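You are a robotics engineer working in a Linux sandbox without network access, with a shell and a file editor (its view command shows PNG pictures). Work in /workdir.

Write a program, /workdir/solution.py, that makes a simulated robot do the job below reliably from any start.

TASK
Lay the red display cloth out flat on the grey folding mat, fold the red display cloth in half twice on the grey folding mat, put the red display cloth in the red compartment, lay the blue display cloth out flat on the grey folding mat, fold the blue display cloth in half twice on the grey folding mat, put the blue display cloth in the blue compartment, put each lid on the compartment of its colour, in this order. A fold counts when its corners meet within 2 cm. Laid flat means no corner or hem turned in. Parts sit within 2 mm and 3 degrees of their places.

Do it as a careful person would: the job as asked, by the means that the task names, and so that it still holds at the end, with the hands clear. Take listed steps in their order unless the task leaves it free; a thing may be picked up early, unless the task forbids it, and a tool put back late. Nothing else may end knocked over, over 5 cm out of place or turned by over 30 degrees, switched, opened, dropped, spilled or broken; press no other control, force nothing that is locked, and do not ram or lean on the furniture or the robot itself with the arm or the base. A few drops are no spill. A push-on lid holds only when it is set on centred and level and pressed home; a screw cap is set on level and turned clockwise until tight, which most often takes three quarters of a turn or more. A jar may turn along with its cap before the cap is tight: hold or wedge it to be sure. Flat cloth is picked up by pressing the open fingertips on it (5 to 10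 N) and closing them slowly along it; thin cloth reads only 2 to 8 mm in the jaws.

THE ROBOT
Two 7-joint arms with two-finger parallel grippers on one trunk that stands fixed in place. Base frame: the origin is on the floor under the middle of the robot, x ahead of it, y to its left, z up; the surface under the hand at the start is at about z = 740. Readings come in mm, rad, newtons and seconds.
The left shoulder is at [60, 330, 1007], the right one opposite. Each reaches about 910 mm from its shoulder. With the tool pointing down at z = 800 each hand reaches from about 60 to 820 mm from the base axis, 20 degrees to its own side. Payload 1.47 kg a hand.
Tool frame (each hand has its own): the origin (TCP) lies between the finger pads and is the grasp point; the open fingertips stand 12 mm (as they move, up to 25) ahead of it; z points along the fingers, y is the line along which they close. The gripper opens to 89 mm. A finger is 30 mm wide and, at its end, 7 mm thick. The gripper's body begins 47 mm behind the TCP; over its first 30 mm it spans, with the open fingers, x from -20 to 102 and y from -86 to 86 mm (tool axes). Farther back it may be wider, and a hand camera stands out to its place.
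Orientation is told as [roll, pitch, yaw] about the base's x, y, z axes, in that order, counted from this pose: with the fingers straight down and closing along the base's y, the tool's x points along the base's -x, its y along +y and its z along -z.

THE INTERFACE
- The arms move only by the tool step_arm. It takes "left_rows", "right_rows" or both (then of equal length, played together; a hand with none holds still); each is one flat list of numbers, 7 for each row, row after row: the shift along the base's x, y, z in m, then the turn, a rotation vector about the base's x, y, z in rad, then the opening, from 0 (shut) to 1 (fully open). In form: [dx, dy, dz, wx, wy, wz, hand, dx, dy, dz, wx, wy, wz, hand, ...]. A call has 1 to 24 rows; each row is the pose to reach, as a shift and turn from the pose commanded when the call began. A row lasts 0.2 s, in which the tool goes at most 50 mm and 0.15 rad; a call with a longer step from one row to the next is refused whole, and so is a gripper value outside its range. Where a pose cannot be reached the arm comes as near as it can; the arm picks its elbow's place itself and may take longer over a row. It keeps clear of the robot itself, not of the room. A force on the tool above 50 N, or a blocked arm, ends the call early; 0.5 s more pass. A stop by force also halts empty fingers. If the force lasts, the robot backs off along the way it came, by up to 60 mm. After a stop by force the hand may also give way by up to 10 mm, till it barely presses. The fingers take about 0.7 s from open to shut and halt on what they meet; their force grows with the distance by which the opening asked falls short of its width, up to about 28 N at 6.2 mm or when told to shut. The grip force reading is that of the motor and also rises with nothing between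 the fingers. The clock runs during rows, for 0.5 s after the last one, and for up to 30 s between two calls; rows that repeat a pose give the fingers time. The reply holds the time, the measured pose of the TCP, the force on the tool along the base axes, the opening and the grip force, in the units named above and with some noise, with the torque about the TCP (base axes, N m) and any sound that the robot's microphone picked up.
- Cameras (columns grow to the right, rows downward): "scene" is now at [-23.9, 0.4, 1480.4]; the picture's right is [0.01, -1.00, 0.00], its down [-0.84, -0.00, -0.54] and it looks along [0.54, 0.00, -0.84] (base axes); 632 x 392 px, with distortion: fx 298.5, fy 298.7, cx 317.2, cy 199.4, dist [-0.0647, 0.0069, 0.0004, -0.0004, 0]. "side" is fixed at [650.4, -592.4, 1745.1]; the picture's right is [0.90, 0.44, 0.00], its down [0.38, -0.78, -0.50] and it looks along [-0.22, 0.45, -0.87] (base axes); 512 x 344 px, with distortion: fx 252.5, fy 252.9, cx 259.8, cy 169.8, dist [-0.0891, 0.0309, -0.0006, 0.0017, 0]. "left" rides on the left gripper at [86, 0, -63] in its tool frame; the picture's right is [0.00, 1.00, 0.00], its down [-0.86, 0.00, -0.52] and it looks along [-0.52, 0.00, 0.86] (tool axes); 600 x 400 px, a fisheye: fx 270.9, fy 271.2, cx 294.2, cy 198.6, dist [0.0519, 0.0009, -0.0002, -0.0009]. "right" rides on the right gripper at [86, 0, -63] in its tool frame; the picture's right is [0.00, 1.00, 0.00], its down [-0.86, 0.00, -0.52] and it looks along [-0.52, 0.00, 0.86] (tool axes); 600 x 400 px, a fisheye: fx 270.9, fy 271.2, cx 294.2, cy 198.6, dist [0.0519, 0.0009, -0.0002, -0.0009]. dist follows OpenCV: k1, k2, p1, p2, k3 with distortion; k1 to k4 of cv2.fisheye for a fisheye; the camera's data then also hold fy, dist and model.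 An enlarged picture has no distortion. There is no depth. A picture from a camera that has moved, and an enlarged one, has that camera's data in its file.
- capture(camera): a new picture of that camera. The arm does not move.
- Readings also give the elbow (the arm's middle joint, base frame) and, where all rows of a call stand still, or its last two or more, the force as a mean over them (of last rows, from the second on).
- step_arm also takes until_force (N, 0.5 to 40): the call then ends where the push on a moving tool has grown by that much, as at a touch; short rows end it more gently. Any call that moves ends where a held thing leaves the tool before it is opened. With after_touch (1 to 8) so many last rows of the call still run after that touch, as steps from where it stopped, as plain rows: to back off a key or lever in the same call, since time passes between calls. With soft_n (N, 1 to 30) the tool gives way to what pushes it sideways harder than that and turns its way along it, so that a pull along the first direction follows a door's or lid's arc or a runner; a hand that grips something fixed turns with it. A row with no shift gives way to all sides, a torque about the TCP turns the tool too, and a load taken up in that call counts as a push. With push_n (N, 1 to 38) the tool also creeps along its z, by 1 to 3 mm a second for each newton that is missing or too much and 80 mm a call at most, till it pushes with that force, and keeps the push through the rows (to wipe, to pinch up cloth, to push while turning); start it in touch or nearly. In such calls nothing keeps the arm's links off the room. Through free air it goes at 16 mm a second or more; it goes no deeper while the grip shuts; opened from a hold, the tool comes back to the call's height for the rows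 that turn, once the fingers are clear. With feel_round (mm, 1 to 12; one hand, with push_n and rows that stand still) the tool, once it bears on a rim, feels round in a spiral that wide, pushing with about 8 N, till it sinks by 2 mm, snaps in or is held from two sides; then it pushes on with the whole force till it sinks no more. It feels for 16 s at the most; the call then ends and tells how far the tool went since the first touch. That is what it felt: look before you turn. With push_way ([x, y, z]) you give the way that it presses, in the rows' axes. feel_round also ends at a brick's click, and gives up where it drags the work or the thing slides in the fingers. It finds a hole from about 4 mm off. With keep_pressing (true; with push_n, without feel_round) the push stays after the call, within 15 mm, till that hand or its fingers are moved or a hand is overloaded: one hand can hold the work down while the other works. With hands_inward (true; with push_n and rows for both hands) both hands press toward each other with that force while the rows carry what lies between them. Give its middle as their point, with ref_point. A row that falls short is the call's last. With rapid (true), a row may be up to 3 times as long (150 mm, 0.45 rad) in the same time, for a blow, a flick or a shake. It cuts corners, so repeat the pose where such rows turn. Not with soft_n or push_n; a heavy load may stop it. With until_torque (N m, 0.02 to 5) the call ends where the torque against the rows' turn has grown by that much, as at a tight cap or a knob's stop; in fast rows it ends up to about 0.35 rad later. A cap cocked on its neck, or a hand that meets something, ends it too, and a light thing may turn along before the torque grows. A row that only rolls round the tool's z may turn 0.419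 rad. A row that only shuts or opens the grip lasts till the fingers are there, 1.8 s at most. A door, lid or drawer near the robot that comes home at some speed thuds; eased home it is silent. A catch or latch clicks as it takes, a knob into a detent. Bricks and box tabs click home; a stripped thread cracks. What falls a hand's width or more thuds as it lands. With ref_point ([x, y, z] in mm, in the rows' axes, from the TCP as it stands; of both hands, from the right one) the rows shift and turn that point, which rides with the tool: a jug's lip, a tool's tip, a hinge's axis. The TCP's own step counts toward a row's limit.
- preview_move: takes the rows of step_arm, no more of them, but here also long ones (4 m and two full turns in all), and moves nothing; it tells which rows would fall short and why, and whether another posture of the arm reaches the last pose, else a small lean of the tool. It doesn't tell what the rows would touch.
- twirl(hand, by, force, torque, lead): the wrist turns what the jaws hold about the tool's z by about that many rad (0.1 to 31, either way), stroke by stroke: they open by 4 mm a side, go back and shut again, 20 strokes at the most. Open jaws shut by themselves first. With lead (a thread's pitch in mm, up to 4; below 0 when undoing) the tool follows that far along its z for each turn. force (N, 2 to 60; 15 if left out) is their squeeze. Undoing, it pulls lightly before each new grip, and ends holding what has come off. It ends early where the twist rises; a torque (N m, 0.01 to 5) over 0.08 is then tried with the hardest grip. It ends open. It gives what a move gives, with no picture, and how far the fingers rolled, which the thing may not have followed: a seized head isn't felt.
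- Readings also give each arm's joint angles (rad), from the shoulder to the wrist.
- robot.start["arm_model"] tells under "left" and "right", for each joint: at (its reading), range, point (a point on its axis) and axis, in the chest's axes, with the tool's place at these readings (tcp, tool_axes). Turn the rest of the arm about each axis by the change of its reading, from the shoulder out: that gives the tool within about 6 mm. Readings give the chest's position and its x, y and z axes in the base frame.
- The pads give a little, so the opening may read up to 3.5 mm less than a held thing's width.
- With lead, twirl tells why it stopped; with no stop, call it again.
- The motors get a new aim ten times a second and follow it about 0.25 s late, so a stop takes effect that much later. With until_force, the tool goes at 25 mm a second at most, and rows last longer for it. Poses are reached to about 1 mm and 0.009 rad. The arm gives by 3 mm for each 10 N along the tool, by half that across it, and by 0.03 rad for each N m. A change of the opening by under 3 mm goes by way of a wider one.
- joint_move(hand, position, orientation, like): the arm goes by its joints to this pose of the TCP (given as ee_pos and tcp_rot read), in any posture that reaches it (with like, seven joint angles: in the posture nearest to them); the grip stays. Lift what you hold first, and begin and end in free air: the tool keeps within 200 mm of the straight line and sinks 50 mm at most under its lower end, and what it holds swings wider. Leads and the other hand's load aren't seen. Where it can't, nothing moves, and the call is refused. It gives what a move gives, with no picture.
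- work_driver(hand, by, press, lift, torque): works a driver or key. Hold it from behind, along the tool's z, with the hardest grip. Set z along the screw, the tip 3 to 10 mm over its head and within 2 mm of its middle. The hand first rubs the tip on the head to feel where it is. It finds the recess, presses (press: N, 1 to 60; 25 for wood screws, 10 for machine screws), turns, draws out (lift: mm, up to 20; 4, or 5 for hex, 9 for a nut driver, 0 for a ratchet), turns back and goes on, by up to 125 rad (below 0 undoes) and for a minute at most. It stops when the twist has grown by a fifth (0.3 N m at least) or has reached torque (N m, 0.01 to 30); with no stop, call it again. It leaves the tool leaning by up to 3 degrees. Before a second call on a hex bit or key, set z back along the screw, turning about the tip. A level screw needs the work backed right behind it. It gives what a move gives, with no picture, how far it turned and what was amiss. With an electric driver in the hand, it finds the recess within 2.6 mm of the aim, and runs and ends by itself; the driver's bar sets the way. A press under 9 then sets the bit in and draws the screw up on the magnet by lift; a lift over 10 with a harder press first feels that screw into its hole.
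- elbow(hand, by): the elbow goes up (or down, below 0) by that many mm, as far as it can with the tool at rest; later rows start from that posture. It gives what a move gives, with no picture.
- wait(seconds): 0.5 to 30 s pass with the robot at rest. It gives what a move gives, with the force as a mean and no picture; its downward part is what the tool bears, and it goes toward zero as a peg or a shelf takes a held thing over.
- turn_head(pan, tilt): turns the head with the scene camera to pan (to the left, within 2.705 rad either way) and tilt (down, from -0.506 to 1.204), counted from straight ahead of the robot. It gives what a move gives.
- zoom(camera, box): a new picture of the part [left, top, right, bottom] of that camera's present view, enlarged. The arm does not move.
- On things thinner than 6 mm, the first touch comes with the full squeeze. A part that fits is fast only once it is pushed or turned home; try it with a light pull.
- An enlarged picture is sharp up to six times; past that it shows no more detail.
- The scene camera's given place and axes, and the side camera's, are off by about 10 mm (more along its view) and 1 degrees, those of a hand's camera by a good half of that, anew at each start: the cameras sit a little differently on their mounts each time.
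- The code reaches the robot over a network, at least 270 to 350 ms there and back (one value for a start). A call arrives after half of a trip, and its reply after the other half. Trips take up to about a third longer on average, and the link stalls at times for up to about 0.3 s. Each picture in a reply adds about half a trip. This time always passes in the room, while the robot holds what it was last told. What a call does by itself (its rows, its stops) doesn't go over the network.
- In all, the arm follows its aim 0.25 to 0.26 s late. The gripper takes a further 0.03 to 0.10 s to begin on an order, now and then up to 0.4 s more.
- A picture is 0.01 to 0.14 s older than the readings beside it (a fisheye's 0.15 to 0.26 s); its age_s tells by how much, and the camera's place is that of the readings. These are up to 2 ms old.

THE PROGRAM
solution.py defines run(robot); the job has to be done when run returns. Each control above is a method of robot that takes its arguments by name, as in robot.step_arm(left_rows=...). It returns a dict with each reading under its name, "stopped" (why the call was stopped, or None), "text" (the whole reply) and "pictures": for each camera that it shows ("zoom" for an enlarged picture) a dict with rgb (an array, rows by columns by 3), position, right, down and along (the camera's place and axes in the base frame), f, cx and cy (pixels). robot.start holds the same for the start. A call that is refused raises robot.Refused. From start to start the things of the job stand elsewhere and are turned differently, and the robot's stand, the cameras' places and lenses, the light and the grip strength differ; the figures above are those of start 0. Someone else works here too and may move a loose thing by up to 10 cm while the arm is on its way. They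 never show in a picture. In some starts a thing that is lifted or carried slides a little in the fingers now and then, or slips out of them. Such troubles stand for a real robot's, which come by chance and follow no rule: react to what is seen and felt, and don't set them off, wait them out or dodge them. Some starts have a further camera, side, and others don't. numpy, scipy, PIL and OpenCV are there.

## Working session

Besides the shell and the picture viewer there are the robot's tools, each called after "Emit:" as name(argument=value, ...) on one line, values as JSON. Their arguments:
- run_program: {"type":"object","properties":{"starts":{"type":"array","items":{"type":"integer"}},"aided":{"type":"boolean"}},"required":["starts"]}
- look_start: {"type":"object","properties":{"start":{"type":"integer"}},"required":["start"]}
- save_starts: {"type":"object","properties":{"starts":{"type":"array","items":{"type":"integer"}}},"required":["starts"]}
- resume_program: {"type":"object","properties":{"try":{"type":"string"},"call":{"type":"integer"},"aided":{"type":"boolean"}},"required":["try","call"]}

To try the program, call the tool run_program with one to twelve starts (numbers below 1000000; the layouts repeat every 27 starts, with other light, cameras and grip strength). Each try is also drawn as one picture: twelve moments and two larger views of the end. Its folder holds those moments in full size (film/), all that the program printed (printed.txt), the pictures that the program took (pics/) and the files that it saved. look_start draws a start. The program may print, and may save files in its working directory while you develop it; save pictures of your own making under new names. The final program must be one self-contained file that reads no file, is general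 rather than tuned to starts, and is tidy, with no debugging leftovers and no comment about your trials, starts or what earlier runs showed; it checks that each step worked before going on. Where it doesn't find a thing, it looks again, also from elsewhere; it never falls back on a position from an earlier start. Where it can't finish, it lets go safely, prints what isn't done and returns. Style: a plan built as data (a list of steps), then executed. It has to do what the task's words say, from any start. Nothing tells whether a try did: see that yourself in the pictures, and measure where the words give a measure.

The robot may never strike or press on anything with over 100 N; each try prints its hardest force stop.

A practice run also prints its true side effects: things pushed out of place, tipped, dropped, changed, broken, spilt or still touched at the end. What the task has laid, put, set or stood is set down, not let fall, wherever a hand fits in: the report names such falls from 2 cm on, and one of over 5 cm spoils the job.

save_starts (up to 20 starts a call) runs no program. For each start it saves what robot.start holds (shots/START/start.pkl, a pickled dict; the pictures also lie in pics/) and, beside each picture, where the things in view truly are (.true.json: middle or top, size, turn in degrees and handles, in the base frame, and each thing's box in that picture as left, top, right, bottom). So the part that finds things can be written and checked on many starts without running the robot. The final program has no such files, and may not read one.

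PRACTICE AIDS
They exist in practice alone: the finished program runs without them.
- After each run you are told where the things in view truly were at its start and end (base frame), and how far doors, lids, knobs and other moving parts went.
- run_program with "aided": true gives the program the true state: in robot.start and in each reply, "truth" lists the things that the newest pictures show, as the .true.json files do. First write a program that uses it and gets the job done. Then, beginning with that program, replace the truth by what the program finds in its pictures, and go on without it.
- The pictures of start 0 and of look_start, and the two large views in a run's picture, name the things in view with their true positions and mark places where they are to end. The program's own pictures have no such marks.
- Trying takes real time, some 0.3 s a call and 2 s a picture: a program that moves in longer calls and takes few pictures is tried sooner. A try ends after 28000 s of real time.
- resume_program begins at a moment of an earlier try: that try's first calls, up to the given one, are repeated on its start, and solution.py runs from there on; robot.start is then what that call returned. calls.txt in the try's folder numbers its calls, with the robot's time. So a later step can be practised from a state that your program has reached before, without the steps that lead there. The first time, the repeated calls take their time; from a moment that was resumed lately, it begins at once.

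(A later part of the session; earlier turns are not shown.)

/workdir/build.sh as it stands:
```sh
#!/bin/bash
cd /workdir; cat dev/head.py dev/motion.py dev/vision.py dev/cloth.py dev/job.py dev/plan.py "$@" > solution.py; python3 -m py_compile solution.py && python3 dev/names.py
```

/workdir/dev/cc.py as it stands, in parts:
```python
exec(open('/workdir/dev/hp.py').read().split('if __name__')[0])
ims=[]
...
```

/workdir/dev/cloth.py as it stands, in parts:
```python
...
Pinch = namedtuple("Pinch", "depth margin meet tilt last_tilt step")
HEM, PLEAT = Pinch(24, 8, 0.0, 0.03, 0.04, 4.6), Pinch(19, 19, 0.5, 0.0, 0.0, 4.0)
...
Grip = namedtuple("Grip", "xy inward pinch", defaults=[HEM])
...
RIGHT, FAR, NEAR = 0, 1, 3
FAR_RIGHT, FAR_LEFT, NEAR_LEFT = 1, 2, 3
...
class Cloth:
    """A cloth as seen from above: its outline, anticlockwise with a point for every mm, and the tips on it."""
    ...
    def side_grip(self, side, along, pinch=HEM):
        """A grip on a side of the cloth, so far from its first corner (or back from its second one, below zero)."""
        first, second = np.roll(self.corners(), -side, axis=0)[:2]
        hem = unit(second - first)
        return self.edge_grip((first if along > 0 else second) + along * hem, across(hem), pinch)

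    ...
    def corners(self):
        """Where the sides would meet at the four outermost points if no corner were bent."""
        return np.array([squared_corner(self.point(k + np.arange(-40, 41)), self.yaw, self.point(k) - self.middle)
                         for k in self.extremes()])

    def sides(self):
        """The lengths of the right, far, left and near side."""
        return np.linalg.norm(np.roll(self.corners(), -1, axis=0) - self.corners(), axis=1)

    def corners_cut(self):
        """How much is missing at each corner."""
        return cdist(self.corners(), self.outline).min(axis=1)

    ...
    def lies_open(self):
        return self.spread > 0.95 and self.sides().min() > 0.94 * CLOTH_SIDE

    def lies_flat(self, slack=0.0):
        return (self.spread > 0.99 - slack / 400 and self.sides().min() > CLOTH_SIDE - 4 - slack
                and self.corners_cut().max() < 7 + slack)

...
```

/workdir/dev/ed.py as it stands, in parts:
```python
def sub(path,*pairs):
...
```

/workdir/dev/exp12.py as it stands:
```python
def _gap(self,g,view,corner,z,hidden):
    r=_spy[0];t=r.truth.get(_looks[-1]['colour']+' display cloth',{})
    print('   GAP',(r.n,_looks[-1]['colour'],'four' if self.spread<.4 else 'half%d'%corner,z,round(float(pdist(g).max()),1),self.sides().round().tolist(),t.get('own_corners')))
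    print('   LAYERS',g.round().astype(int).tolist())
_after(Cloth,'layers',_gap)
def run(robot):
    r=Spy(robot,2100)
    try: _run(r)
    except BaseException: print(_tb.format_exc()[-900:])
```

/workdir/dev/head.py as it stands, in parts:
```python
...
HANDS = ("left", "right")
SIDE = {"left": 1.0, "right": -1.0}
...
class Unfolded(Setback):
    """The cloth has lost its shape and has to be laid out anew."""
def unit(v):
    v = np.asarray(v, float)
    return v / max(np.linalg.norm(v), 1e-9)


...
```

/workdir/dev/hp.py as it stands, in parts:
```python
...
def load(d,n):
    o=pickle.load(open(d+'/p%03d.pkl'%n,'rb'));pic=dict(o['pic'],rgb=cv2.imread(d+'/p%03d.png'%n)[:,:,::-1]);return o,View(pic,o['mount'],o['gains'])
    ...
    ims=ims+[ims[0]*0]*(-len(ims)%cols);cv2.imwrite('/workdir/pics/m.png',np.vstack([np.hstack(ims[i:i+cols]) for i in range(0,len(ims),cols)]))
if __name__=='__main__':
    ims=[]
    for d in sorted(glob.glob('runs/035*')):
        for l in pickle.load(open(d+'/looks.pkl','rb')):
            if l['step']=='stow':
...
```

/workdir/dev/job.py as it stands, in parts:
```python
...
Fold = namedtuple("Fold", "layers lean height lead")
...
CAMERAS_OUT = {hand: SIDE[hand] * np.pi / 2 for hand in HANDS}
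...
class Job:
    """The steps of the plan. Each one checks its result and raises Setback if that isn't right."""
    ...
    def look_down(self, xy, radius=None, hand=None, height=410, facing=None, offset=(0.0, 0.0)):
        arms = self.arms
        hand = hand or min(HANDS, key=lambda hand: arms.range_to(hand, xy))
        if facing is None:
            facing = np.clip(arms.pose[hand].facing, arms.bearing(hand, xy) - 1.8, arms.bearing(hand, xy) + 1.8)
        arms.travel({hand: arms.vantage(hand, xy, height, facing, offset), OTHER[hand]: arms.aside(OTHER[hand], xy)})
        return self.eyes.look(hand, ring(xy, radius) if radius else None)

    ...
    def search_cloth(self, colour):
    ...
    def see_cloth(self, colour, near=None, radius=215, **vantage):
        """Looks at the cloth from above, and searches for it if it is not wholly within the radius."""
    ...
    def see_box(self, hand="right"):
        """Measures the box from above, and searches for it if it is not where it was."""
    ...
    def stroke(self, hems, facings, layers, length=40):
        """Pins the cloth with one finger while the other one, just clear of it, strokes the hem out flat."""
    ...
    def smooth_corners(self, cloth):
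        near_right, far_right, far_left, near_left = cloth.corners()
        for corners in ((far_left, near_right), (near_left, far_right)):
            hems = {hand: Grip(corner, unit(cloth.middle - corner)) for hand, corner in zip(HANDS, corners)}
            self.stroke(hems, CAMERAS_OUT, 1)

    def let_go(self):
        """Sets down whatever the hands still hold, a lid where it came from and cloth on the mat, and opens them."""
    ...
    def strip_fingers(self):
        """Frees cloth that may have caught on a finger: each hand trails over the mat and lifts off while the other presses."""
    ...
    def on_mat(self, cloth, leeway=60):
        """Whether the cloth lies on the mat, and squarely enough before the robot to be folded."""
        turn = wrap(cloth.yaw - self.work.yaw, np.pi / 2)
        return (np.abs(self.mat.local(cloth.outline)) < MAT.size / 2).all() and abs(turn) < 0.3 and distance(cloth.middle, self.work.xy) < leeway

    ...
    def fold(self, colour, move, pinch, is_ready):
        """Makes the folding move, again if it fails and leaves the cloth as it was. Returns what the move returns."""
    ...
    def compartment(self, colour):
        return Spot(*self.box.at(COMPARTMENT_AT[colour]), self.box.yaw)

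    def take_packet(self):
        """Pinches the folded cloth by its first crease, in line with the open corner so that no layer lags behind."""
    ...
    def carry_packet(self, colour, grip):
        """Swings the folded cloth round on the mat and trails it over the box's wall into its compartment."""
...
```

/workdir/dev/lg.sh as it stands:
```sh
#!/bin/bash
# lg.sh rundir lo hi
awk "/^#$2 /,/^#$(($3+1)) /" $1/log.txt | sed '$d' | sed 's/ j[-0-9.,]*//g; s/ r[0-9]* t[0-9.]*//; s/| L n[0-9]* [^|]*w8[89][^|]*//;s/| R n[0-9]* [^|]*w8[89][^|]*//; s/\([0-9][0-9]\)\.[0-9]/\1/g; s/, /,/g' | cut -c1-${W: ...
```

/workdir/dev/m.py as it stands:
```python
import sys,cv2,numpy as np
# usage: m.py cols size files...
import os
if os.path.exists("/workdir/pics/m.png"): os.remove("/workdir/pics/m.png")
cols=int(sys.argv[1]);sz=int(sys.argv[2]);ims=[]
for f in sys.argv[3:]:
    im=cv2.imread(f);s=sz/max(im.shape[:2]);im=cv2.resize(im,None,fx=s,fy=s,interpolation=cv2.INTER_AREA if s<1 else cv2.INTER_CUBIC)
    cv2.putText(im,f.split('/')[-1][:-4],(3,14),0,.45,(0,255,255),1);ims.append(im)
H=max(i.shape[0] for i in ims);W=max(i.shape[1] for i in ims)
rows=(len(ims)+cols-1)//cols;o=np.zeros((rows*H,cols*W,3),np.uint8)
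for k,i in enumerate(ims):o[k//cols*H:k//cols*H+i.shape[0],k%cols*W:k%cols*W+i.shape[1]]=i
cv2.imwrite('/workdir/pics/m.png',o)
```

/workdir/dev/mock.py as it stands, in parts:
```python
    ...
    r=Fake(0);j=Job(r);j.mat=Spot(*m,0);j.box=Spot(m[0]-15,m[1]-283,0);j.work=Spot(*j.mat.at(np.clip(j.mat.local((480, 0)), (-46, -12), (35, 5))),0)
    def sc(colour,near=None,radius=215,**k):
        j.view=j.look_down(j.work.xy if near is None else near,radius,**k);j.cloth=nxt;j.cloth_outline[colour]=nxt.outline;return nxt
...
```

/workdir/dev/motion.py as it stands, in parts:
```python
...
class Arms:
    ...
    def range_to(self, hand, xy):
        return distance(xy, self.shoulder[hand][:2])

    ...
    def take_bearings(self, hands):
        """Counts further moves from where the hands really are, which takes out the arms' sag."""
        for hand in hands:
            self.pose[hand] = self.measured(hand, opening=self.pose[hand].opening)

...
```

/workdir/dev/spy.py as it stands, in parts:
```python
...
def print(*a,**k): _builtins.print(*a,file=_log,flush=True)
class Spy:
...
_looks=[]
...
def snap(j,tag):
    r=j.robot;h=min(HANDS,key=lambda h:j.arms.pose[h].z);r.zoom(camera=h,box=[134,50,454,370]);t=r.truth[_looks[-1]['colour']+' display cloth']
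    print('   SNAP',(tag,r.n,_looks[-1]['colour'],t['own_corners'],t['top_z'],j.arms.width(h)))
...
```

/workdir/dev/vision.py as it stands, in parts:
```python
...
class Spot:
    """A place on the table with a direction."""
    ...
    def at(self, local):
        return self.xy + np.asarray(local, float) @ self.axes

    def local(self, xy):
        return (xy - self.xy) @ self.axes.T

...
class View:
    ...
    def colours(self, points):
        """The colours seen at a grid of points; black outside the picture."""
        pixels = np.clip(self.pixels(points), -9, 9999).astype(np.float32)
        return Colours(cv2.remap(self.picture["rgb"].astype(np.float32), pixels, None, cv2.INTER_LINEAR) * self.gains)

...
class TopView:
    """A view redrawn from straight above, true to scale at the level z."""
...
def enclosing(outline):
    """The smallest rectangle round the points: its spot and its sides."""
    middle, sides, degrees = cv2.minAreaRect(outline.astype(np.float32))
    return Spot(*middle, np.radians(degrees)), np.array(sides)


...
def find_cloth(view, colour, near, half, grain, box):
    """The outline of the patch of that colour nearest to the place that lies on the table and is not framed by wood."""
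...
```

View /workdir/pics/m.png

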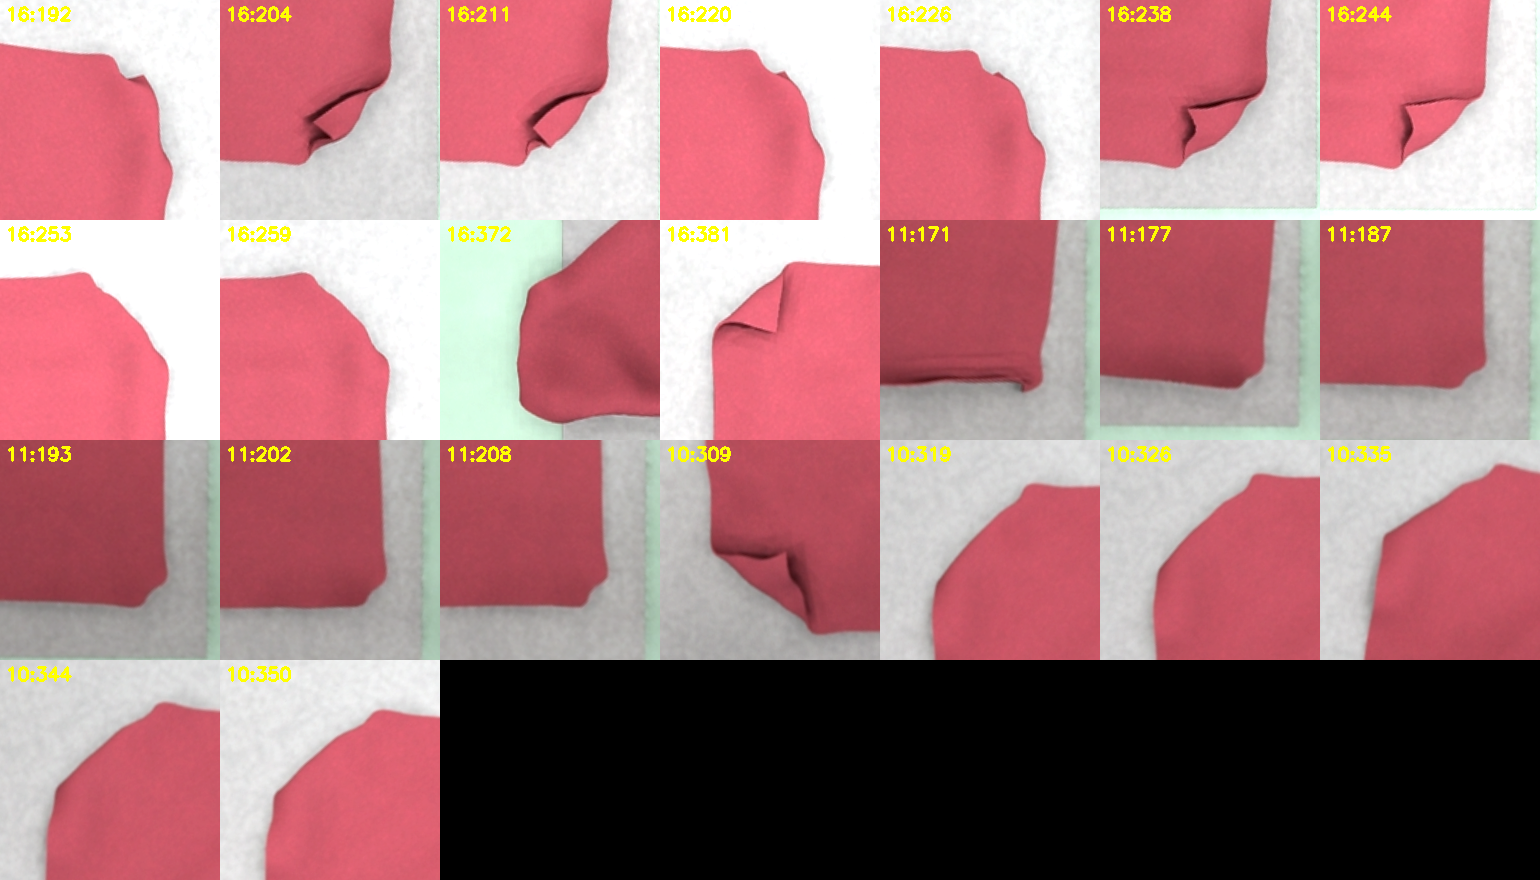

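```bash
cd /workdir; cat > dev/f6.py <<'E'
import sys,re,numpy as np
np.set_printoptions(precision=1,suppress=True,linewidth=200)
from scipy.spatial.distance import pdist
A=[];B=[]
for d in sys.argv[1:]:
    order=None;st=0
    for l in open(d+'/log.txt'):
        if l[0]=='#': n=int(l.split()[0][1:])
        if 'pinch<fold_over' in l: w=[float(x) for x in re.findall(r' w([\d.]+)',l)];hand=re.findall(r'\| (.) ',l)
        if re.match(r'#\d+ fold_over<',l) and ' w' in l: w2=[float(x) for x in re.findall(r' w([\d.]+)',l)]
        if 'release<fold_over' in l: st=len(w);snap=None
        if l.startswith('   SNAP') and "'str'" in l: snap=np.array(eval(l[8:])[3])[order]
        if l.startswith('   CLOTH') and '[[' in l:
            last=np.array(eval(l[l.index('[['):]))
            if st==2: c=half=last[order];A.append([*c[1]-c[0],*c[2]-c[3],*w2])
            if st==1:
                c=last[order];s=c if snap is None else snap;B.append([*c[1]-c[0],*s[2]-s[0],*s[3]-s[0]]);print(d[6:].replace('start',''),n,hand[0],w,w2,'R',half[2]-half[3],'L',half[1]-half[0],'len',(half[:2].mean(0)-half[2:].mean(0))[:2],'mid',(s[2:].mean(0)-s[:2].mean(0))[:2],'L3-4',s[2]-s[3],'%.0f'%pdist(c).max())
            st=0
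        if l.startswith('Done: lay'): order=[np.argmax(last[:,:2]@v) for v in((1,1),(-1,1),(-1,-1),(1,-1))]
for X in A,B: X=np.array(X);print(len(X),np.median(X,0),'sd',X.std(0))
E
python3 dev/f6.py runs/043_*; python3 dev/f6.py runs/044_*
```

```text
43_0 98 L [9.3] [9.3] R [14 14  9] L [-12   5   8] len [-11.  253.5] mid [  10. -249.] L3-4 [14 12 12] 257
43_0 113 L [4.0] [4.0] R [14 14  9] L [-12   5   8] len [-11.  253.5] mid [4. 9.] L3-4 [ 13  -1 -14] 20
43_1 116 L [9.9] [9.9] R [-1  4  8] L [16 -8 -4] len [-10.5 249. ] mid [   9.5 -248.5] L3-4 [1 4 9] 256
43_1 131 L [5.2] [4.7] R [-1  4  8] L [16 -8 -4] len [-10.5 249. ] mid [ 4.5 -8. ] L3-4 [-5 12 -1] 24
43_12 92 L [4.0] [3.7] R [3 4 1] L [ 0 -1  6] len [  3.5 254.5] mid [19.   6.5] L3-4 [-6  5 -2] 23
43_12 173 L [4.1] [4.1] R [12  8 -1] L [-4 -1  2] len [  0.  251.5] mid [16.  3.] L3-4 [ 6 -4 -2] 22
43_14 108 R [4.4] [3.6] R [-8 -6  6] L [ 1 -9 11] len [-29.5 250.5] mid [1.5 2. ] L3-4 [-8 11 -5] 14
43_17 145 L [3.0] [3.0] R [-9 -1 18] L [-4 -3 13] len [ -5.5 256. ] mid [14.5 -4.5] L3-4 [ -5  18 -19] 28
43_19 135 R [3.5] [3.5] R [11 15 -1] L [ 0  1 12] len [  4.5 248. ] mid [-7.  -3.5] L3-4 [-2 -1 -6] 14
43_2 82 L [10.3] [10.3] R [ 3  6 11] L [ 3 -1 12] len [  1.  254.5] mid [  -2.5 -252.5] L3-4 [ 6  5 11] 255
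43_2 98 L [3.2] [3.2] R [ 3  6 11] L [ 3 -1 12] len [  1.  254.5] mid [ 7.  -1.5] L3-4 [-3  8 -5] 17
43_2 192 L [4.6] [4.5] R [7 3 6] L [-5  2  4] len [-17.  253.5] mid [  0. -12.] L3-4 [ -2  22 -14] 29
43_20 98 L [2.8] [2.7] R [3 1 4] L [ 3 -5 14] len [  8. 254.] mid [8.5 0. ] L3-4 [3 6 0] 17
43_4 95 L [5.9] [3.7] R [7 4 0] L [ 9 -5 12] len [ 15.  253.5] mid [  4.5 -12.5] L3-4 [-3 16 -4] 30
43_4 200 L [2.9] [2.9] R [13 11 -2] L [-5  1  4] len [-19. 248.] mid [16.5 -3. ] L3-4 [ 4  1 -7] 21
43_5 121 L [8.0] [4.0] R [ 2  3 -1] L [ 4 -3 15] len [ 24. 253.] mid [14.  5.] L3-4 [ 2 -6  0] 23
43_6 162 L [3.4] [3.4] R [6 2 1] L [-6  1 10] len [  6.  252.5] mid [ 6. -3.] L3-4 [-3 15 -2] 15
15 [ 0.  -1.  10.   3.   4.   4.   2.2  2.3] sd [7.2 3.9 5.1 6.9 5.3 5.8 0.4 0.2]
17 [ 0.  0.  3. 11.  1.  6. 11. -6.  9.] sd [ 8.7  3.6  4.   7.8 95.   4.1  9.1 95.2  6. ]
44_10 124 L [4.3] [4.1] R [-3  2 16] L [ 0 -3  2] len [ -5.5 252.5] mid [-4.  -9.5] L3-4 [ -4.  18. -18.] 25
44_10 248 R [4.3] [4.3] R [-11   2  14] L [ 9 -7  6] len [-28.  246.5] mid [ 10.5 -11. ] L3-4 [-21.  20. -14.] 35
44_11 83 L [4.0] [3.5] R [0 1 2] L [ 0 -1 12] len [-14. 255.] mid [-9.   2.5] L3-4 [ 2.  7. -8.] 14
44_11 268 L [4.7] [4.5] R [-2  5  9] L [-4 -1 13] len [-21. 252.] mid [-7.5  3.5] L3-4 [ -4.   5. -11.] 17
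44_13 96 L [4.1] [4.0] R [2 5 5] L [-2 -1 11] len [-28. 252.] mid [-7.   0.5] L3-4 [  2.  16. -13.] 14
44_13 204 L [4.0] [3.4] R [12  2  3] L [-3  0  3] len [ -7.5 253. ] mid [5.  6.5] L3-4 [ 8. 14. -8.] 19
44_13 300 L [3.7] [3.7] R [3 4 1] L [-1 -6  8] len [ -3. 250.] mid [-4.  -2.5] L3-4 [ 8.  6. -1.] 11
44_15 94 L [3.2] [3.2] R [-10   2   4] L [ 1 -2  1] len [  1.5 255. ] mid [ 4.  -2.5] L3-4 [-7. 13. -5.] 14
44_15 263 R [3.6] [3.6] R [12  7  4] L [-3 -4  7] len [-15.5 248.5] mid [ 1.5 -3.5] L3-4 [  6.   9. -12.] 31
44_16 100 R [3.4] [3.1] R [-5 -3  0] L [ 4 -4  7] len [-13.5 252.5] mid [-7.5  0.5] L3-4 [-4.  8.  1.] 15
44_18 97 L [4.6] [4.1] R [-4  1  9] L [ 3 -9 11] len [ 13.5 251. ] mid [3.5 7.5] L3-4 [ -4.   3. -11.] 16
44_18 165 L [4.1] [4.1] R [8 8 1] L [4 3 4] len [ 10.  251.5] mid [-3.  8.] L3-4 [ 2.  6. -7.] 13
44_18 259 L [7.4] [3.2] R [-4  5  1] L [2 9 6] len [ -4. 248.] mid [-11.   9.] L3-4 [-10.  12.   2.] 25
44_18 351 L [4.8] [4.4] R [-12   6  10] L [-6  0  5] len [ -1. 253.] mid [-0.5  0. ] L3-4 [-11.   6.  -8.] 16
44_21 121 L [4.4] [4.8] R [-5  4 12] L [-7 -4  4] len [  3. 254.] mid [-10.5   9.5] L3-4 [ -6.  10. -23.] 22
44_21 262 L [4.7] [4.1] R [-3 -2  0] L [10 -6 -1] len [ -6.5 252. ] mid [-15.5  27. ] L3-4 [-14.  11.  -7.] 43
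44_21 334 L [4.4] [3.9] R [-5  2  0] L [ 4 -7 -2] len [  2.5 249.5] mid [-3.5 14. ] L3-4 [-8.  4. -4.] 20
44_23 169 L [4.3] [4.1] R [ 3  6 12] L [-9  1  6] len [ -2.  251.5] mid [-4.5 11. ] L3-4 [  0.   7. -10.] 19
44_23 257 L [4.6] [4.0] R [3 5 4] L [-3 -1 11] len [ -6. 253.] mid [-11.5   0.5] L3-4 [-5. 14. -6.] 20
44_7 96 L [7.8] [4.5] R [-4  1  2] L [ 3 -2 12] len [ 14.5 253.5] mid [-7.5 24. ] L3-4 [ 6. -2. -2.] 28
44_7 215 R [3.4] [2.8] R [3 9 8] L [ 3 -1  8] len [  3. 251.] mid [ -6.  -37.5] L3-4 [29. 90. -8.] 99
44_7 328 L [3.4] [3.4] R [-7  2  7] L [-5 -3  6] len [ 17.  250.5] mid [13.  1.] L3-4 [ 10.  -6. -12.] 35
44_8 216 L [4.0] [3.7] R [16  5 -3] L [ 6 -5 10] len [  2. 250.] mid [-9.  2.] L3-4 [ 4. 15. -1.] 17
44_9 224 L [3.6] [3.6] R [ 1 -2  6] L [  5 -11   1] len [  3.  249.5] mid [-12.5   5. ] L3-4 [  2.  20. -15.] 25
29 [ 0.  -3.   6.   0.   2.   4.   2.3  2. ] sd [7.1 4.7 4.7 8.9 3.5 5.6 0.4 0.5]
24 [ 1.5 -2.   3.  -6.   7.   4.  -4.5 -2.5 11.5] sd [ 4.6  3.5  3.1  8.6  8.3  4.2  8.8 19.6  5.6]
```

```bash
cd /workdir; cat > dev/pv.py <<'E'
exec(open('/workdir/dev/hp.py').read().split('if __name__')[0])
ims=[]
for a in sys.argv[1:]:
    d,n=a.split(':');n=int(n);d='runs/0'+d.replace('_','_start');L={l['n']:l for l in pickle.load(open(d+'/looks.pkl','rb'))}
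    n=max(k for k in L if k<=n);c=Cloth(L[n]['outline']);o,v=load(d,n)
    im=TopView(v,c.middle,85,743,.56).colours.rgb.clip(0,255).astype(np.uint8)[:,:,::-1].transpose(1,0,2)[::-1,::-1].copy()
    im=cv2.convertScaleAbs(im,alpha=1.3);cv2.putText(im,a,(5,20),0,.6,(0,0,0),2);ims.append(im)
while len(ims)%5: ims.append(ims[0]*0)
cv2.imwrite('/workdir/pics/m.png',np.vstack([np.hstack(ims[i:i+5]) for i in range(0,len(ims),5)]))
E
python3 dev/pv.py 44_18:359 44_18:370 44_11:89 44_11:275 44_13:102 44_18:171 44_15:100 43_19:141 42_4:184 42_26:113 44_13:306 44_8:223 43_14:114 43_2:104 43_20:104
```

```text
(no output)
```

View /workdir/pics/m.png

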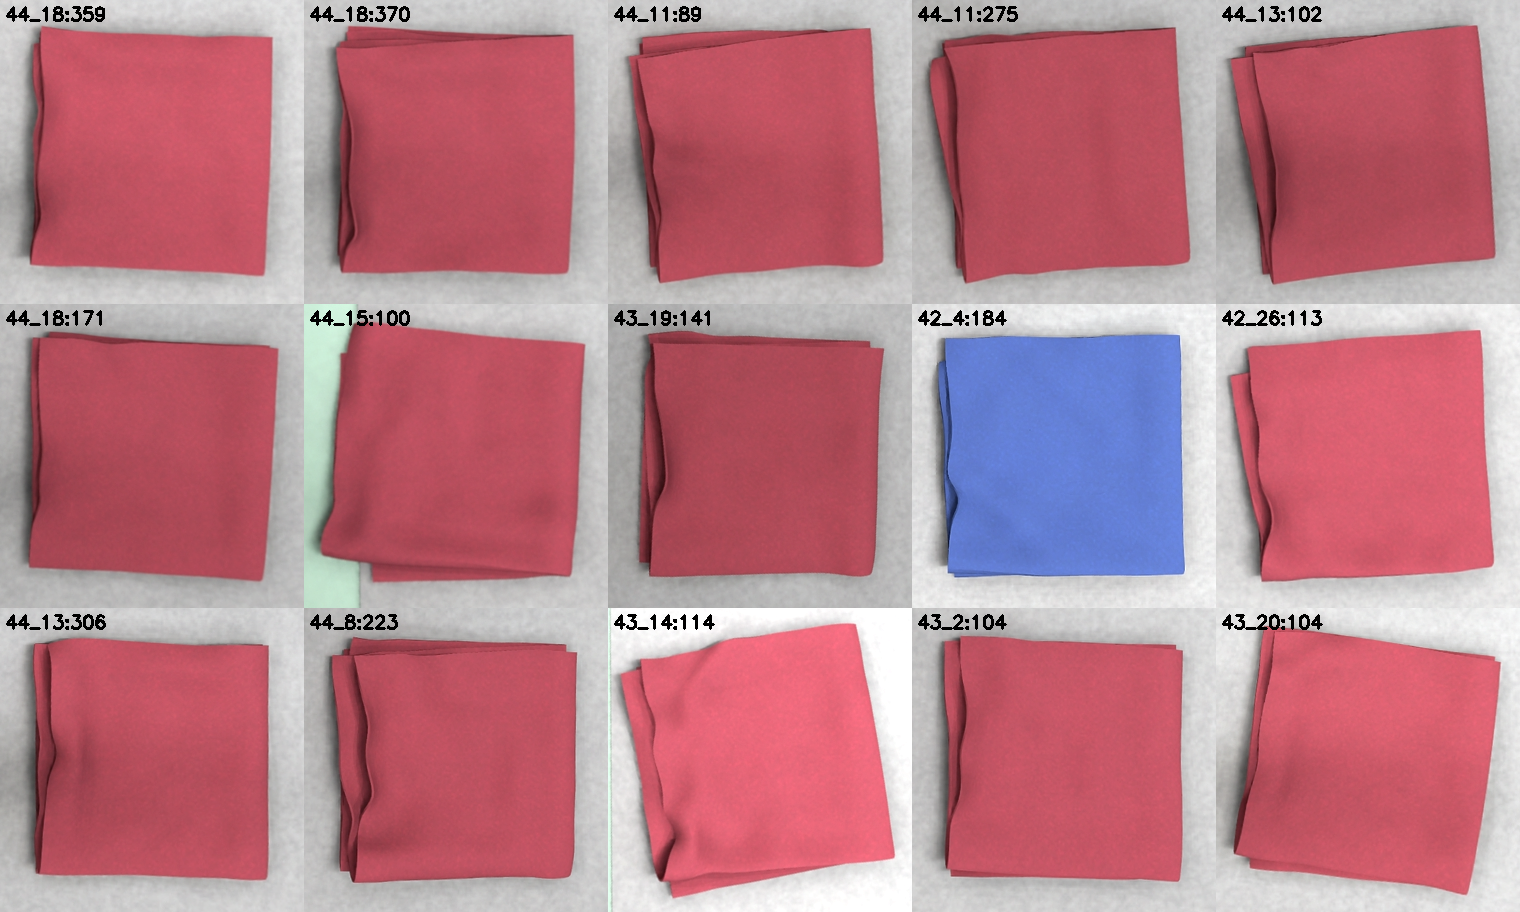

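```bash
cd /workdir/dev; cp cloth.py cloth_044.py; python3 - <<'E'
from ed import sub
sub('cloth',
'''HEM, PLEAT = Pinch(24, 8, 0.0, 0.03, 0.04, 4.6), Pinch(19, 19, 0.5, 0.0, 0.0, 4.0)
TWO_LAYERS, FOUR_LAYERS = Pinch(40, 8, 1.0, 0.035, 0.08, 3.7), Pinch(34, 8, 1.0, 0.03, 0.05, 4.7)''',
'''HEM = Pinch(24, 8, 0.0, 0.03, 0.04, 4.6)
PLEAT = Pinch(19, 19, 0.5, 0.0, 0.0, 4.0)
ONE_LAYER = Pinch(24, 8, 0.0, 0.03, 0.04, 4.0)
TWO_LAYERS = Pinch(40, 8, 1.0, 0.035, 0.08, 3.7)
FOUR_LAYERS = Pinch(34, 8, 1.0, 0.03, 0.05, 3.7)''',
"in steps under 4 mm they","in steps up to 4 mm they",
"return [far, *round_the_corner, near] if along[1:3].max() > 19 else [far, near, *round_the_corner]",
"return [far, *round_the_corner, right, near] if along.max() > 19 else [far, near, *round_the_corner]")
sub('job',
"Fold(2, 0.0, 10.4, (0, 0)), Fold(4, 0.85, 36, (2, -4))","Fold(2, 0.0, 10.4, (1, 0)), Fold(4, 0.85, 36, (1, -9))",
('''    def smooth_corners(self, cloth):''','''    def let_go(self):'''),
'''    def smooth_corners(self, cloth):
        """Strokes out the corners that are turned in, from behind their flaps, or else the ends of the hem last held."""
        cuts = cloth.corners_cut()
        for hand, k in (("left", NEAR_LEFT), ("left", FAR_LEFT), ("right", FAR_RIGHT), ("right", NEAR_RIGHT)):
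            if cuts[k] > 5 or (cuts.max() <= 5 and k in (NEAR_LEFT, NEAR_RIGHT)):
                corner, length = cloth.corners()[k], np.clip(2.7 * cuts[k] + 8, 40, 72)
                inward = unit(cloth.middle - corner)
                self.stroke({hand: Grip(corner + max(0, 2 * cuts[k] - 48) * inward, inward)}, CAMERAS_OUT, 1, length)

''',
'''            if cloth.lies_open() and self.on_mat(cloth):
                self.smooth_corners(cloth)
                cloth = self.see_cloth(colour, cloth.middle)
                if cloth.lies_flat(max(0, done - 6)) and self.on_mat(cloth):
                    return
''','''            if cloth.lies_open() and self.on_mat(cloth) and not cloth.lies_flat(-1):
                self.smooth_corners(cloth)
                cloth = self.see_cloth(colour, cloth.middle)
            if cloth.lies_flat(min(done / 4, 2)) and self.on_mat(cloth):
                return
''',
'''        hand = hand or min(HANDS, key=lambda hand: arms.range_to(hand, xy))
        if facing is None:''','''        hand = hand or min(HANDS, key=lambda hand: arms.range_to(hand, xy))
        if facing is None:''')
E
cat ed.py; python3 - <<'E'
exec(open('/workdir/dev/hp.py').read().split('if __name__')[0])
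R=[]
for d in glob.glob('/workdir/runs/04[34]_*'):
    L=pickle.load(open(d+'/looks.pkl','rb'))
    for a,b in zip(L,L[1:]):
        c=Cloth(a['outline'])
        if a['step']=='lay_flat' and not a['grips'] and not a.get('flat') and c.lies_open():
            R.append([c.lies_flat(-1),c.lies_flat(0),(c.corners_cut()>5).sum(),c.sides().min(),c.spread,a['truth']['lies_open'],b['truth']['lies_open'],Cloth(b['outline']).sides().min(),bool(b.get('flat'))])
R=np.array(R,float);print(len(R),R.mean(0));np.set_printoptions(precision=3,suppress=True);print(R[R[:,2]==0])
E
```

```text
def sub(path,*pairs):
    path='/workdir/dev/'+path+'.py';s=open(path).read()
    for a,b in zip(pairs[::2],pairs[1::2]):
        if isinstance(a,tuple):
            assert s.count(a[0])==1,(s.count(a[0]),a[0]);i=s.index(a[0]);j=s.index(a[1],i+1) if a[1] else len(s);s=s[:i]+b+s[j:]
        else:
            assert s.count(a)==1,(s.count(a),a);s=s.replace(a,b)
    open(path,'w').write(s)
91 [1.09890110e-01 1.86813187e-01 1.27472527e+00 2.48093049e+02
 1.00040713e+00 9.49340659e-01 9.26263736e-01 2.40027654e+02
 5.16483516e-01]
[[  1.      1.      0.    247.41    1.008   0.96    0.99  254.854   1.   ]
 [  0.      1.      0.    246.694   0.991   0.94    0.96  252.536   1.   ]
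 [  0.      0.      0.    244.859   1.016   0.97    0.98  252.558   1.   ]
 [  1.      1.      0.    247.327   1.012   0.96    0.99  254.845   0.   ]
 [  0.      0.      0.    242.976   0.977   0.94    0.95  251.765   1.   ]
 [  1.      1.      0.    252.831   1.022   0.97    0.99  256.525   1.   ]
 [  1.      1.      0.    253.79    1.012   0.96    0.97  253.283   1.   ]
 [  1.      1.      0.    248.264   1.018   0.97    0.98  255.414   1.   ]
 [  0.      0.      0.    245.233   1.006   0.95    0.97  253.173   1.   ]
 [  0.      0.      0.    247.45    0.958   0.91    0.92  239.241   0.   ]
 [  1.      1.      0.    256.167   1.029   0.98    0.93  244.776   0.   ]
 [  0.      0.      0.    241.057   0.956   0.91    0.95  241.186   0.   ]
 [  1.      1.      0.    248.086   1.019   0.97    0.98  255.029   1.   ]
 [  0.      0.      0.    242.733   0.957   0.91    0.93  248.501   0.   ]
 [  0.      0.      0.    244.292   0.986   0.93    0.68  177.076   0.   ]
 [  0.      0.      0.    243.131   0.992   0.95    0.82  207.98    0.   ]
 [  0.      0.      0.    244.525   0.991   0.93    0.67  176.853   0.   ]]
```

```bash
cd /workdir/dev; python3 - <<'E'
from ed import sub
sub('cloth',"FAR_RIGHT, FAR_LEFT, NEAR_LEFT = 1, 2, 3","NEAR_RIGHT, FAR_RIGHT, FAR_LEFT, NEAR_LEFT = range(4)")
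sub('job',
('''    def smooth_corners(self, cloth):''','''    def let_go(self):'''),
'''    def smooth_corners(self, cloth):
        """Strokes out the corners that are turned in, from behind their flaps, or else the hem that was last held."""
        cuts = cloth.corners_cut()
        if cuts.max() < CUT_CORNER - 1:
            self.stroke({hand: cloth.side_grip(NEAR, SIDE[hand] * 15) for hand in HANDS}, CAMERAS_OUT, 1)
        for hand, k in (("left", NEAR_LEFT), ("left", FAR_LEFT), ("right", FAR_RIGHT), ("right", NEAR_RIGHT)):
            if cuts[k] >= CUT_CORNER - 1:
                corner, length = cloth.corners()[k], np.clip(2.7 * cuts[k] + 8, 40, 72)
                inward = unit(cloth.middle - corner)
                self.stroke({hand: Grip(corner + max(0, 2 * cuts[k] - 48) * inward, inward)}, CAMERAS_OUT, 1, length)

''',
"self.fold(colour, self.halve, HEM,","self.fold(colour, self.halve, ONE_LAYER,",
('''    def see_cloth(self, colour''','''    def see_box(self'''),
'''    def see_cloth(self, colour, near=None, radius=215, **vantage):
        """Looks at the cloth from above, and searches for it if it is not wholly within the radius.

        The right hand looks if it can: if it made way, it might carry cloth that clings to a finger over the box.
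        """
        for missed in range(4):
            near = self.search_cloth(colour) if near is None else near
            if near is None:
                break
            view = self.look_down(near, radius, "right" if self.arms.range_to("right", near) < 700 else "left", **vantage)
            outline = find_cloth(view, colour, near, radius + 20, 1, self.box)
            if outline is not None and np.linalg.norm(outline - near, axis=1).max() < radius:
                self.cloth_outline[colour], self.cloth, self.view = outline, Cloth(outline), view
                return self.cloth
            if (outline is None and not missed) or missed == 2:
                self.strip_fingers()
            near, radius = None if outline is None else enclosing(outline)[0].xy, 230
        raise Unfolded(f"the {colour} cloth is not to be seen on the table")

''')
sub('cloth',"self.corners_cut().max() < 7 + slack","self.corners_cut().max() < CUT_CORNER + slack",
"NEAR_RIGHT, FAR_RIGHT, FAR_LEFT, NEAR_LEFT = range(4)","NEAR_RIGHT, FAR_RIGHT, FAR_LEFT, NEAR_LEFT = range(4)\nCUT_CORNER = 7.0")
E
cat > exp15.py <<'E'
import glob as _glob
def restore(r,d,n):
    j=Job(r)
    for f in sorted(_glob.glob(d+'/p[0-9]*.pkl')):
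        if int(f[-7:-4])<=n:
            o=_pickle.load(open(f,'rb'));j.eyes.mount[o['cam']]=o['mount'];j.eyes.gains[o['cam']]=o['gains']
    j.mat=Spot(*o['mat']);j.box=Spot(*o['box']);j.work=Spot(*j.mat.at(np.clip(j.mat.local((480, 0)), (-46, -12), (35, 5))), j.mat.yaw)
    j.arms.height_error=dict.fromkeys(HANDS,-.65);j.arms.take_bearings(HANDS)
    L=[l for l in _pickle.load(open(d+'/looks.pkl','rb')) if l['n']<=n];j.cloth=Cloth(L[-1]['outline']);_looks.append(L[-1]);return j
def run(robot):
    q=open('/workdir/dev/queue.txt').read().split('\n');open('/workdir/dev/queue.txt','w').write('\n'.join(q[1:]))
    d,n,code=q[0].split(' ',2);r=Spy(robot,300);j=restore(r,'/workdir/runs/'+d,int(n));print('   EXP',q[0]);col=_looks[-1]['colour']
    globals().update(j=j,col=col)
    try: exec(code,globals())
    except BaseException: print(_tb.format_exc()[-900:])
def stow(*p):
    global FOUR_LAYERS,PACKET_WIDTH
    FOUR_LAYERS,PACKET_WIDTH=Pinch(*p),0
    g=j.take_packet();snap(j,'up');j.carry_packet(col,g);j.look_down(j.compartment(col).xy,135,'right',260,0.0)
E
cd ..; sed -i 's/def sc(colour,near=None,radius=215,\*\*k):/def sc(colour,near=None,radius=215,**k):/' dev/mock.py; timeout 500 python3 dev/mock.py; ./build.sh dev/spy.py dev/exp12.py dev/exp15.py; sh dev/lg.sh runs/044_start11 87 91 | cut -c1-150; sed -n 86,92p runs/044_start11/calls.txt | cut -c1-120; ls runs | tail -30 | tr '\n' ' '; grep -h "^#" runs/044_start11/log.txt | sed -n 88p
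cat > dev/queue.txt <<'E'
044_start11 90 stow(42,8,1.0,0.03,0.05,3.7)
044_start11 90 stow(34,8,1.0,0.03,0.05,3.7)
E
```

```text
0.0s [600. -36.](440, 86) ok 1069
0.0s [ 605. -169.](490, -64) ok 1138
0.0s [469. -36.](640, 86) ok 1073
0.0s [719. -86.](640, 36) ok 1078
0.0s [ 669. -169.](590, -64) ok 1127
0.0s [ 600. -219.](440, -114) ok 1116
0.0s [ 619. -119.](540, -14) ok 1125
#87 look_down<see_box zoom['right']
   BOXFIT [-0.04 -0.23  0.  ] 1.0
   BOX err [1.8 0.8] -0.3
#88 look_down<see_cloth  
#89 look_down<see_cloth zoom['left']
   CLOTH red spread 0.28 sides [134. 135. 138. 131.] cut [3. 3. 8. 5.] TRUE 0.27 758 [[700,212,752],[689,219,749],[688,214,752],[697,214,743]]
   GAP (89,'red','four',743,14,[134,135,138,131],[[700,212,752],[689,219,749],[688,214,752],[697,214,743]])
   LAYERS [[0,-9],[-12,-1],[-11,-6]]
#90 pinch<take_packet  | R n13 [581,167,788] F[-1,-1,1] w42 g0
#91 pinch<take_packet  | R n18 [603,172,770] F[-4,-2,10] w8.9 g23
86 231.7 s step_arm
87 232.0 s zoom
88 234.3 s step_arm
89 234.7 s zoom
90 238.5 s step_arm
91 242.9 s step_arm
92 244.9 s step_arm
042_start24 042_start26 042_start4 042_start5 042_start7 042_start9 043_start0 043_start1 043_start12 043_start14 043_start17 043_start19 043_start2 043_start20 043_start24 043_start4 043_start5 043_start6 044_start10 044_start11 044_start13 044_start15 044_start16 044_start18 044_start21 044_start23 044_start3 044_start7 044_start8 044_start9 #88 look_down<see_cloth  r395 t234.3 | L n5 [610.7,197.5,999.4] F[0,0,0] w88.9 g0 j0.3,0.1,1.0,0.2 | R n5 [479.0,-255.2,951.6] F[0,0,0] w88.9 g0 j-0.5,-0.1,1.0,1.8
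```

Emit:
resume_program(try="044_start11", call=89, aided=true)

```text
start 11: the program ran to its end; ended at 261 s after 5 calls; force stops 0; side effects: display cloth red is still touched; picture: runs/045_start11/film.png
truly, at the start (base frame, mm): red display cloth middle [579.0, 381.0, 758.0], its own corners [[613.0, 343.0, 741.0], [596.0, 282.0, 759.0], [541.0, 286.0, 750.0], [571.0, 484.0, 741.0]], 28% lying open; grey folding mat top [640.0, 86.0, 742.0], turned -90.0 degrees; red compartment top [537.0, -197.0, 746.0], turned -90.0 degrees; blue display cloth middle [735.0, 377.0, 758.0], its own corners [[704.0, 401.0, 741.0], [723.0, 464.0, 761.0], [769.0, 482.0, 741.0], [707.0, 312.0, 779.0]], 23% lying open; blue compartment top [713.0, -197.0, 746.0], turned -90.0 degrees; red box lid middle [813.0, -427.0, 756.0], turned 150.0 degrees; blue box lid middle [564.0, -412.0, 756.0], turned -86.0 degrees; cloth box middle [625.0, -197.0, 762.0], turned -90.0 degrees
truly, at the end (base frame, mm): red display cloth middle [554.0, -19.0, 764.0], its own corners [[499.0, 40.0, 753.0], [491.0, 29.0, 746.0], [494.0, 29.0, 748.0], [499.0, 40.0, 743.0]], 20% lying open; grey folding mat top [640.0, 86.0, 742.0], turned -90.0 degrees; red compartment top [537.0, -197.0, 746.0], turned -90.0 degrees; blue display cloth middle [735.0, 377.0, 758.0], its own corners [[704.0, 401.0, 741.0], [723.0, 464.0, 761.0], [769.0, 482.0, 741.0], [707.0, 312.0, 779.0]], 23% lying open; blue compartment top [713.0, -197.0, 746.0], turned -90.0 degrees; red box lid middle [813.0, -427.0, 756.0], turned 150.0 degrees; blue box lid middle [564.0, -412.0, 756.0], turned -86.0 degrees; cloth box middle [625.0, -197.0, 762.0], turned -90.0 degrees
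```

Emit:
resume_program(try="044_start11", call=89, aided=true)

```text
start 11: the program ran to its end; ended at 250 s after 5 calls; force stops 0; side effects: display cloth red is still touched; picture: runs/046_start11/film.png
truly, at the start (base frame, mm): red display cloth middle [579.0, 381.0, 758.0], its own corners [[613.0, 343.0, 741.0], [596.0, 282.0, 759.0], [541.0, 286.0, 750.0], [571.0, 484.0, 741.0]], 28% lying open; grey folding mat top [640.0, 86.0, 742.0], turned -90.0 degrees; red compartment top [537.0, -197.0, 746.0], turned -90.0 degrees; blue display cloth middle [735.0, 377.0, 758.0], its own corners [[704.0, 401.0, 741.0], [723.0, 464.0, 761.0], [769.0, 482.0, 741.0], [707.0, 312.0, 779.0]], 23% lying open; blue compartment top [713.0, -197.0, 746.0], turned -90.0 degrees; red box lid middle [813.0, -427.0, 756.0], turned 150.0 degrees; blue box lid middle [564.0, -412.0, 756.0], turned -86.0 degrees; cloth box middle [625.0, -197.0, 762.0], turned -90.0 degrees
truly, at the end (base frame, mm): red display cloth middle [566.0, 24.0, 754.0], its own corners [[626.0, 131.0, 755.0], [494.0, 35.0, 743.0], [495.0, 34.0, 745.0], [629.0, 133.0, 743.0]], 32% lying open; grey folding mat top [640.0, 86.0, 742.0], turned -90.0 degrees; red compartment top [537.0, -197.0, 746.0], turned -90.0 degrees; blue display cloth middle [735.0, 377.0, 758.0], its own corners [[704.0, 401.0, 741.0], [723.0, 464.0, 761.0], [769.0, 482.0, 741.0], [707.0, 312.0, 779.0]], 23% lying open; blue compartment top [713.0, -197.0, 746.0], turned -90.0 degrees; red box lid middle [813.0, -427.0, 756.0], turned 150.0 degrees; blue box lid middle [564.0, -412.0, 756.0], turned -86.0 degrees; cloth box middle [625.0, -197.0, 762.0], turned -90.0 degrees
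```

```bash
cd /workdir; for d in $(ls -d runs/04[5-9]_*); do echo $d; grep "EXP\|pinch<\|SNAP\|Error\|release" $d/log.txt | cut -c1-150; done; python3 dev/m.py 4 380 $(for d in $(ls -d runs/04[5-9]_*); do ls $d/p0*.png | sed -n '1p;$p'; done)
```

```text
runs/045_start11
   EXP 044_start11 90 stow(42,8,1.0,0.03,0.05,3.7)
#1 pinch<take_packet  r2 t238.8 | L n12 [480.1,566.7,951.5] F[0,0,0] w89.1 g0 j-0.1,0.0,1.1,-0.4 | R n12 [586.4,170.5,788.5] F[0,-1,-1] w49.5 g0 j-0.2
#2 pinch<take_packet  r43 t253.8 | R n23 [610.9,173.6,771.4] F[-3,0,8] w6.4 g12 j-0.2,0.3,1.0,2.1
#3 pinch<take_packet  r48 t255.1 | R n2 [616.4,170.9,786.4] F[0,-1,-1] w5.6 g11 j-0.2,0.3,1.0,2.1
   SNAP ('up', 4, 'red', [[710.0, 208.0, 753.0], [701.0, 215.0, 750.0], [700.0, 211.0, 751.0], [708.0, 210.0, 743.0]], 789.0, 5.6)
KeyError: 'scene'
runs/046_start11
   EXP 044_start11 90 stow(34,8,1.0,0.03,0.05,3.7)
#1 pinch<take_packet  r2 t238.4 | L n13 [480.0,567.3,953.1] F[0,0,0] w89.1 g0 j-0.1,0.0,1.1,-0.4 | R n13 [582.5,169.0,788.9] F[0,0,-1] w42.1 g0 j-0.2,
#2 pinch<take_packet  r12 t243.4 | R n21 [602.2,173.1,770.9] F[-2,0,10] w8.8 g25 j-0.2,0.3,1.0,2.1
#3 pinch<take_packet  r16 t245.5 | R n2 [607.4,171.1,784.2] F[0,0,0] w6.9 g18 j-0.2,0.3,1.1,2.1
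   SNAP ('up', 4, 'red', [[709.0, 209.0, 752.0], [699.0, 216.0, 749.0], [700.0, 211.0, 752.0], [706.0, 211.0, 743.0]], 782.0, 6.9)
KeyError: 'scene'
```

View /workdir/pics/m.png

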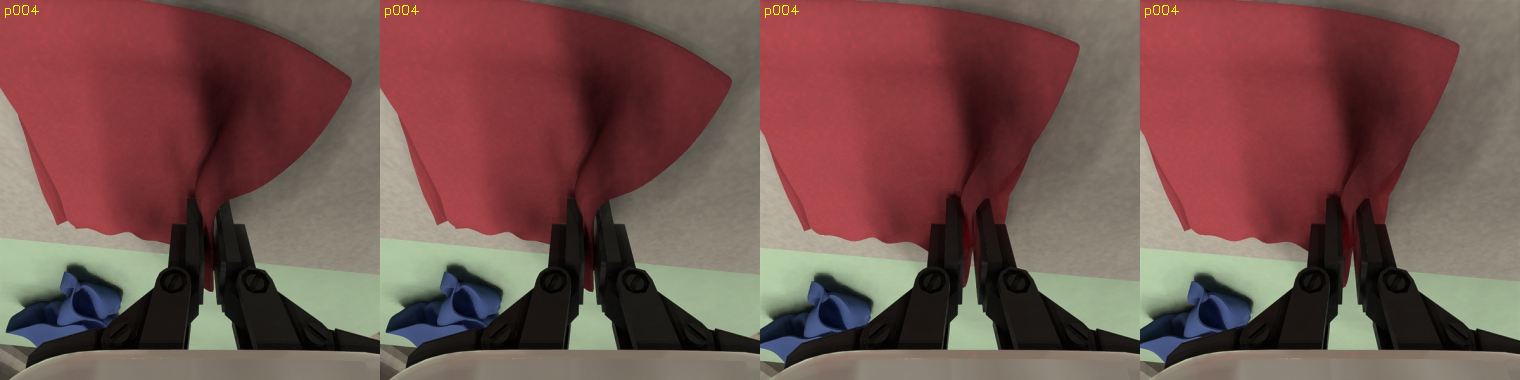

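```bash
cd /workdir; sed -i 's/^    j=Job(r)$/    j=Job(r);j.eyes.full.update({c:r._r.capture(camera=c)["pictures"][c] for c in("scene","right") if c not in j.eyes.full})/' dev/exp15.py; ./build.sh dev/spy.py dev/exp12.py dev/exp15.py
cat > dev/queue.txt <<'E'
044_start11 90 stow(42,8,1.0,0.03,0.05,4.0)
044_start11 90 stow(47,8,1.0,0.03,0.05,4.0)
044_start11 90 stow(42,8,1.0,0.03,0.05,4.7)
E
python3 - <<'E'
import re,glob,collections
R=collections.defaultdict(list)
for d in sorted(glob.glob('/workdir/runs/04[2-4]_*')):
    t0=0
    for l in open(d+'/log.txt'):
        m=re.match(r'#\d+ (\S+).* t([\d.]+) \| . n(\d+)',l)
        if m:
            t=float(m[2])
            if m[1].startswith('pinch<') and int(m[3])>14 and float(re.search(r' w([\d.]+)',l.split('|')[-1])[1])<20: R[d[-12:].split('_')[0][-2:],m[1][6:],m[3],l.count('|')].append(round(t-t0))
            t0=t
for k,v in sorted(R.items()): print(k,sorted(collections.Counter(v).items()))
E
```

```text
('42', 'carry_packet', '19', 1) [(5, 11), (14, 5)]
('42', 'fold_over', '17', 2) [(4, 9), (5, 4), (14, 12)]
('42', 'fold_over', '21', 1) [(5, 19), (6, 1), (15, 1)]
('42', 'fold_over', '23', 1) [(6, 1), (10, 1)]
('42', 'lay_flat', '17', 1) [(4, 27), (5, 1), (14, 15)]
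('42', 'lay_flat', '17', 2) [(3, 1), (4, 37), (5, 17), (9, 1), (14, 41)]
('42', 'lay_flat', '19', 1) [(5, 7)]
('42', 'lay_flat', '19', 2) [(4, 1), (5, 3), (14, 3)]
('42', 'lay_flat', '21', 2) [(15, 1)]
('42', 'take_out', '19', 1) [(5, 3), (15, 4), (16, 1)]
('43', 'carry_packet', '20', 1) [(5, 8), (9, 1), (14, 2)]
('43', 'fold_over', '17', 2) [(4, 3), (14, 14)]
('43', 'fold_over', '19', 2) [(5, 1)]
('43', 'fold_over', '21', 1) [(5, 11), (12, 1), (15, 3)]
('43', 'fold_over', '23', 1) [(6, 2), (15, 1)]
('43', 'lay_flat', '17', 1) [(4, 23), (5, 5), (14, 6)]
('43', 'lay_flat', '17', 2) [(4, 22), (5, 4), (14, 38)]
('43', 'lay_flat', '19', 1) [(5, 2), (14, 1)]
('43', 'lay_flat', '19', 2) [(5, 1), (14, 4)]
('43', 'take_out', '19', 1) [(5, 1), (7, 1)]
('44', 'fold_over', '16', 2) [(4, 6), (14, 23)]
('44', 'fold_over', '22', 1) [(5, 13), (6, 9), (15, 3)]
('44', 'fold_over', '24', 1) [(6, 1)]
('44', 'lay_flat', '16', 1) [(2, 1), (4, 54), (5, 1), (14, 35)]
('44', 'lay_flat', '16', 2) [(4, 58), (5, 1), (14, 122)]
('44', 'lay_flat', '18', 1) [(4, 1), (5, 3), (14, 6)]
('44', 'lay_flat', '18', 2) [(4, 1), (5, 3), (14, 5)]
('44', 'lay_flat', '19', 1) [(5, 1), (14, 1)]
('44', 'lay_flat', '19', 2) [(5, 1)]
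('44', 'take_out', '19', 1) [(5, 4), (6, 2), (7, 1), (10, 1), (12, 1)]
('44', 'take_packet', '18', 1) [(4, 6), (5, 4), (14, 1)]
```

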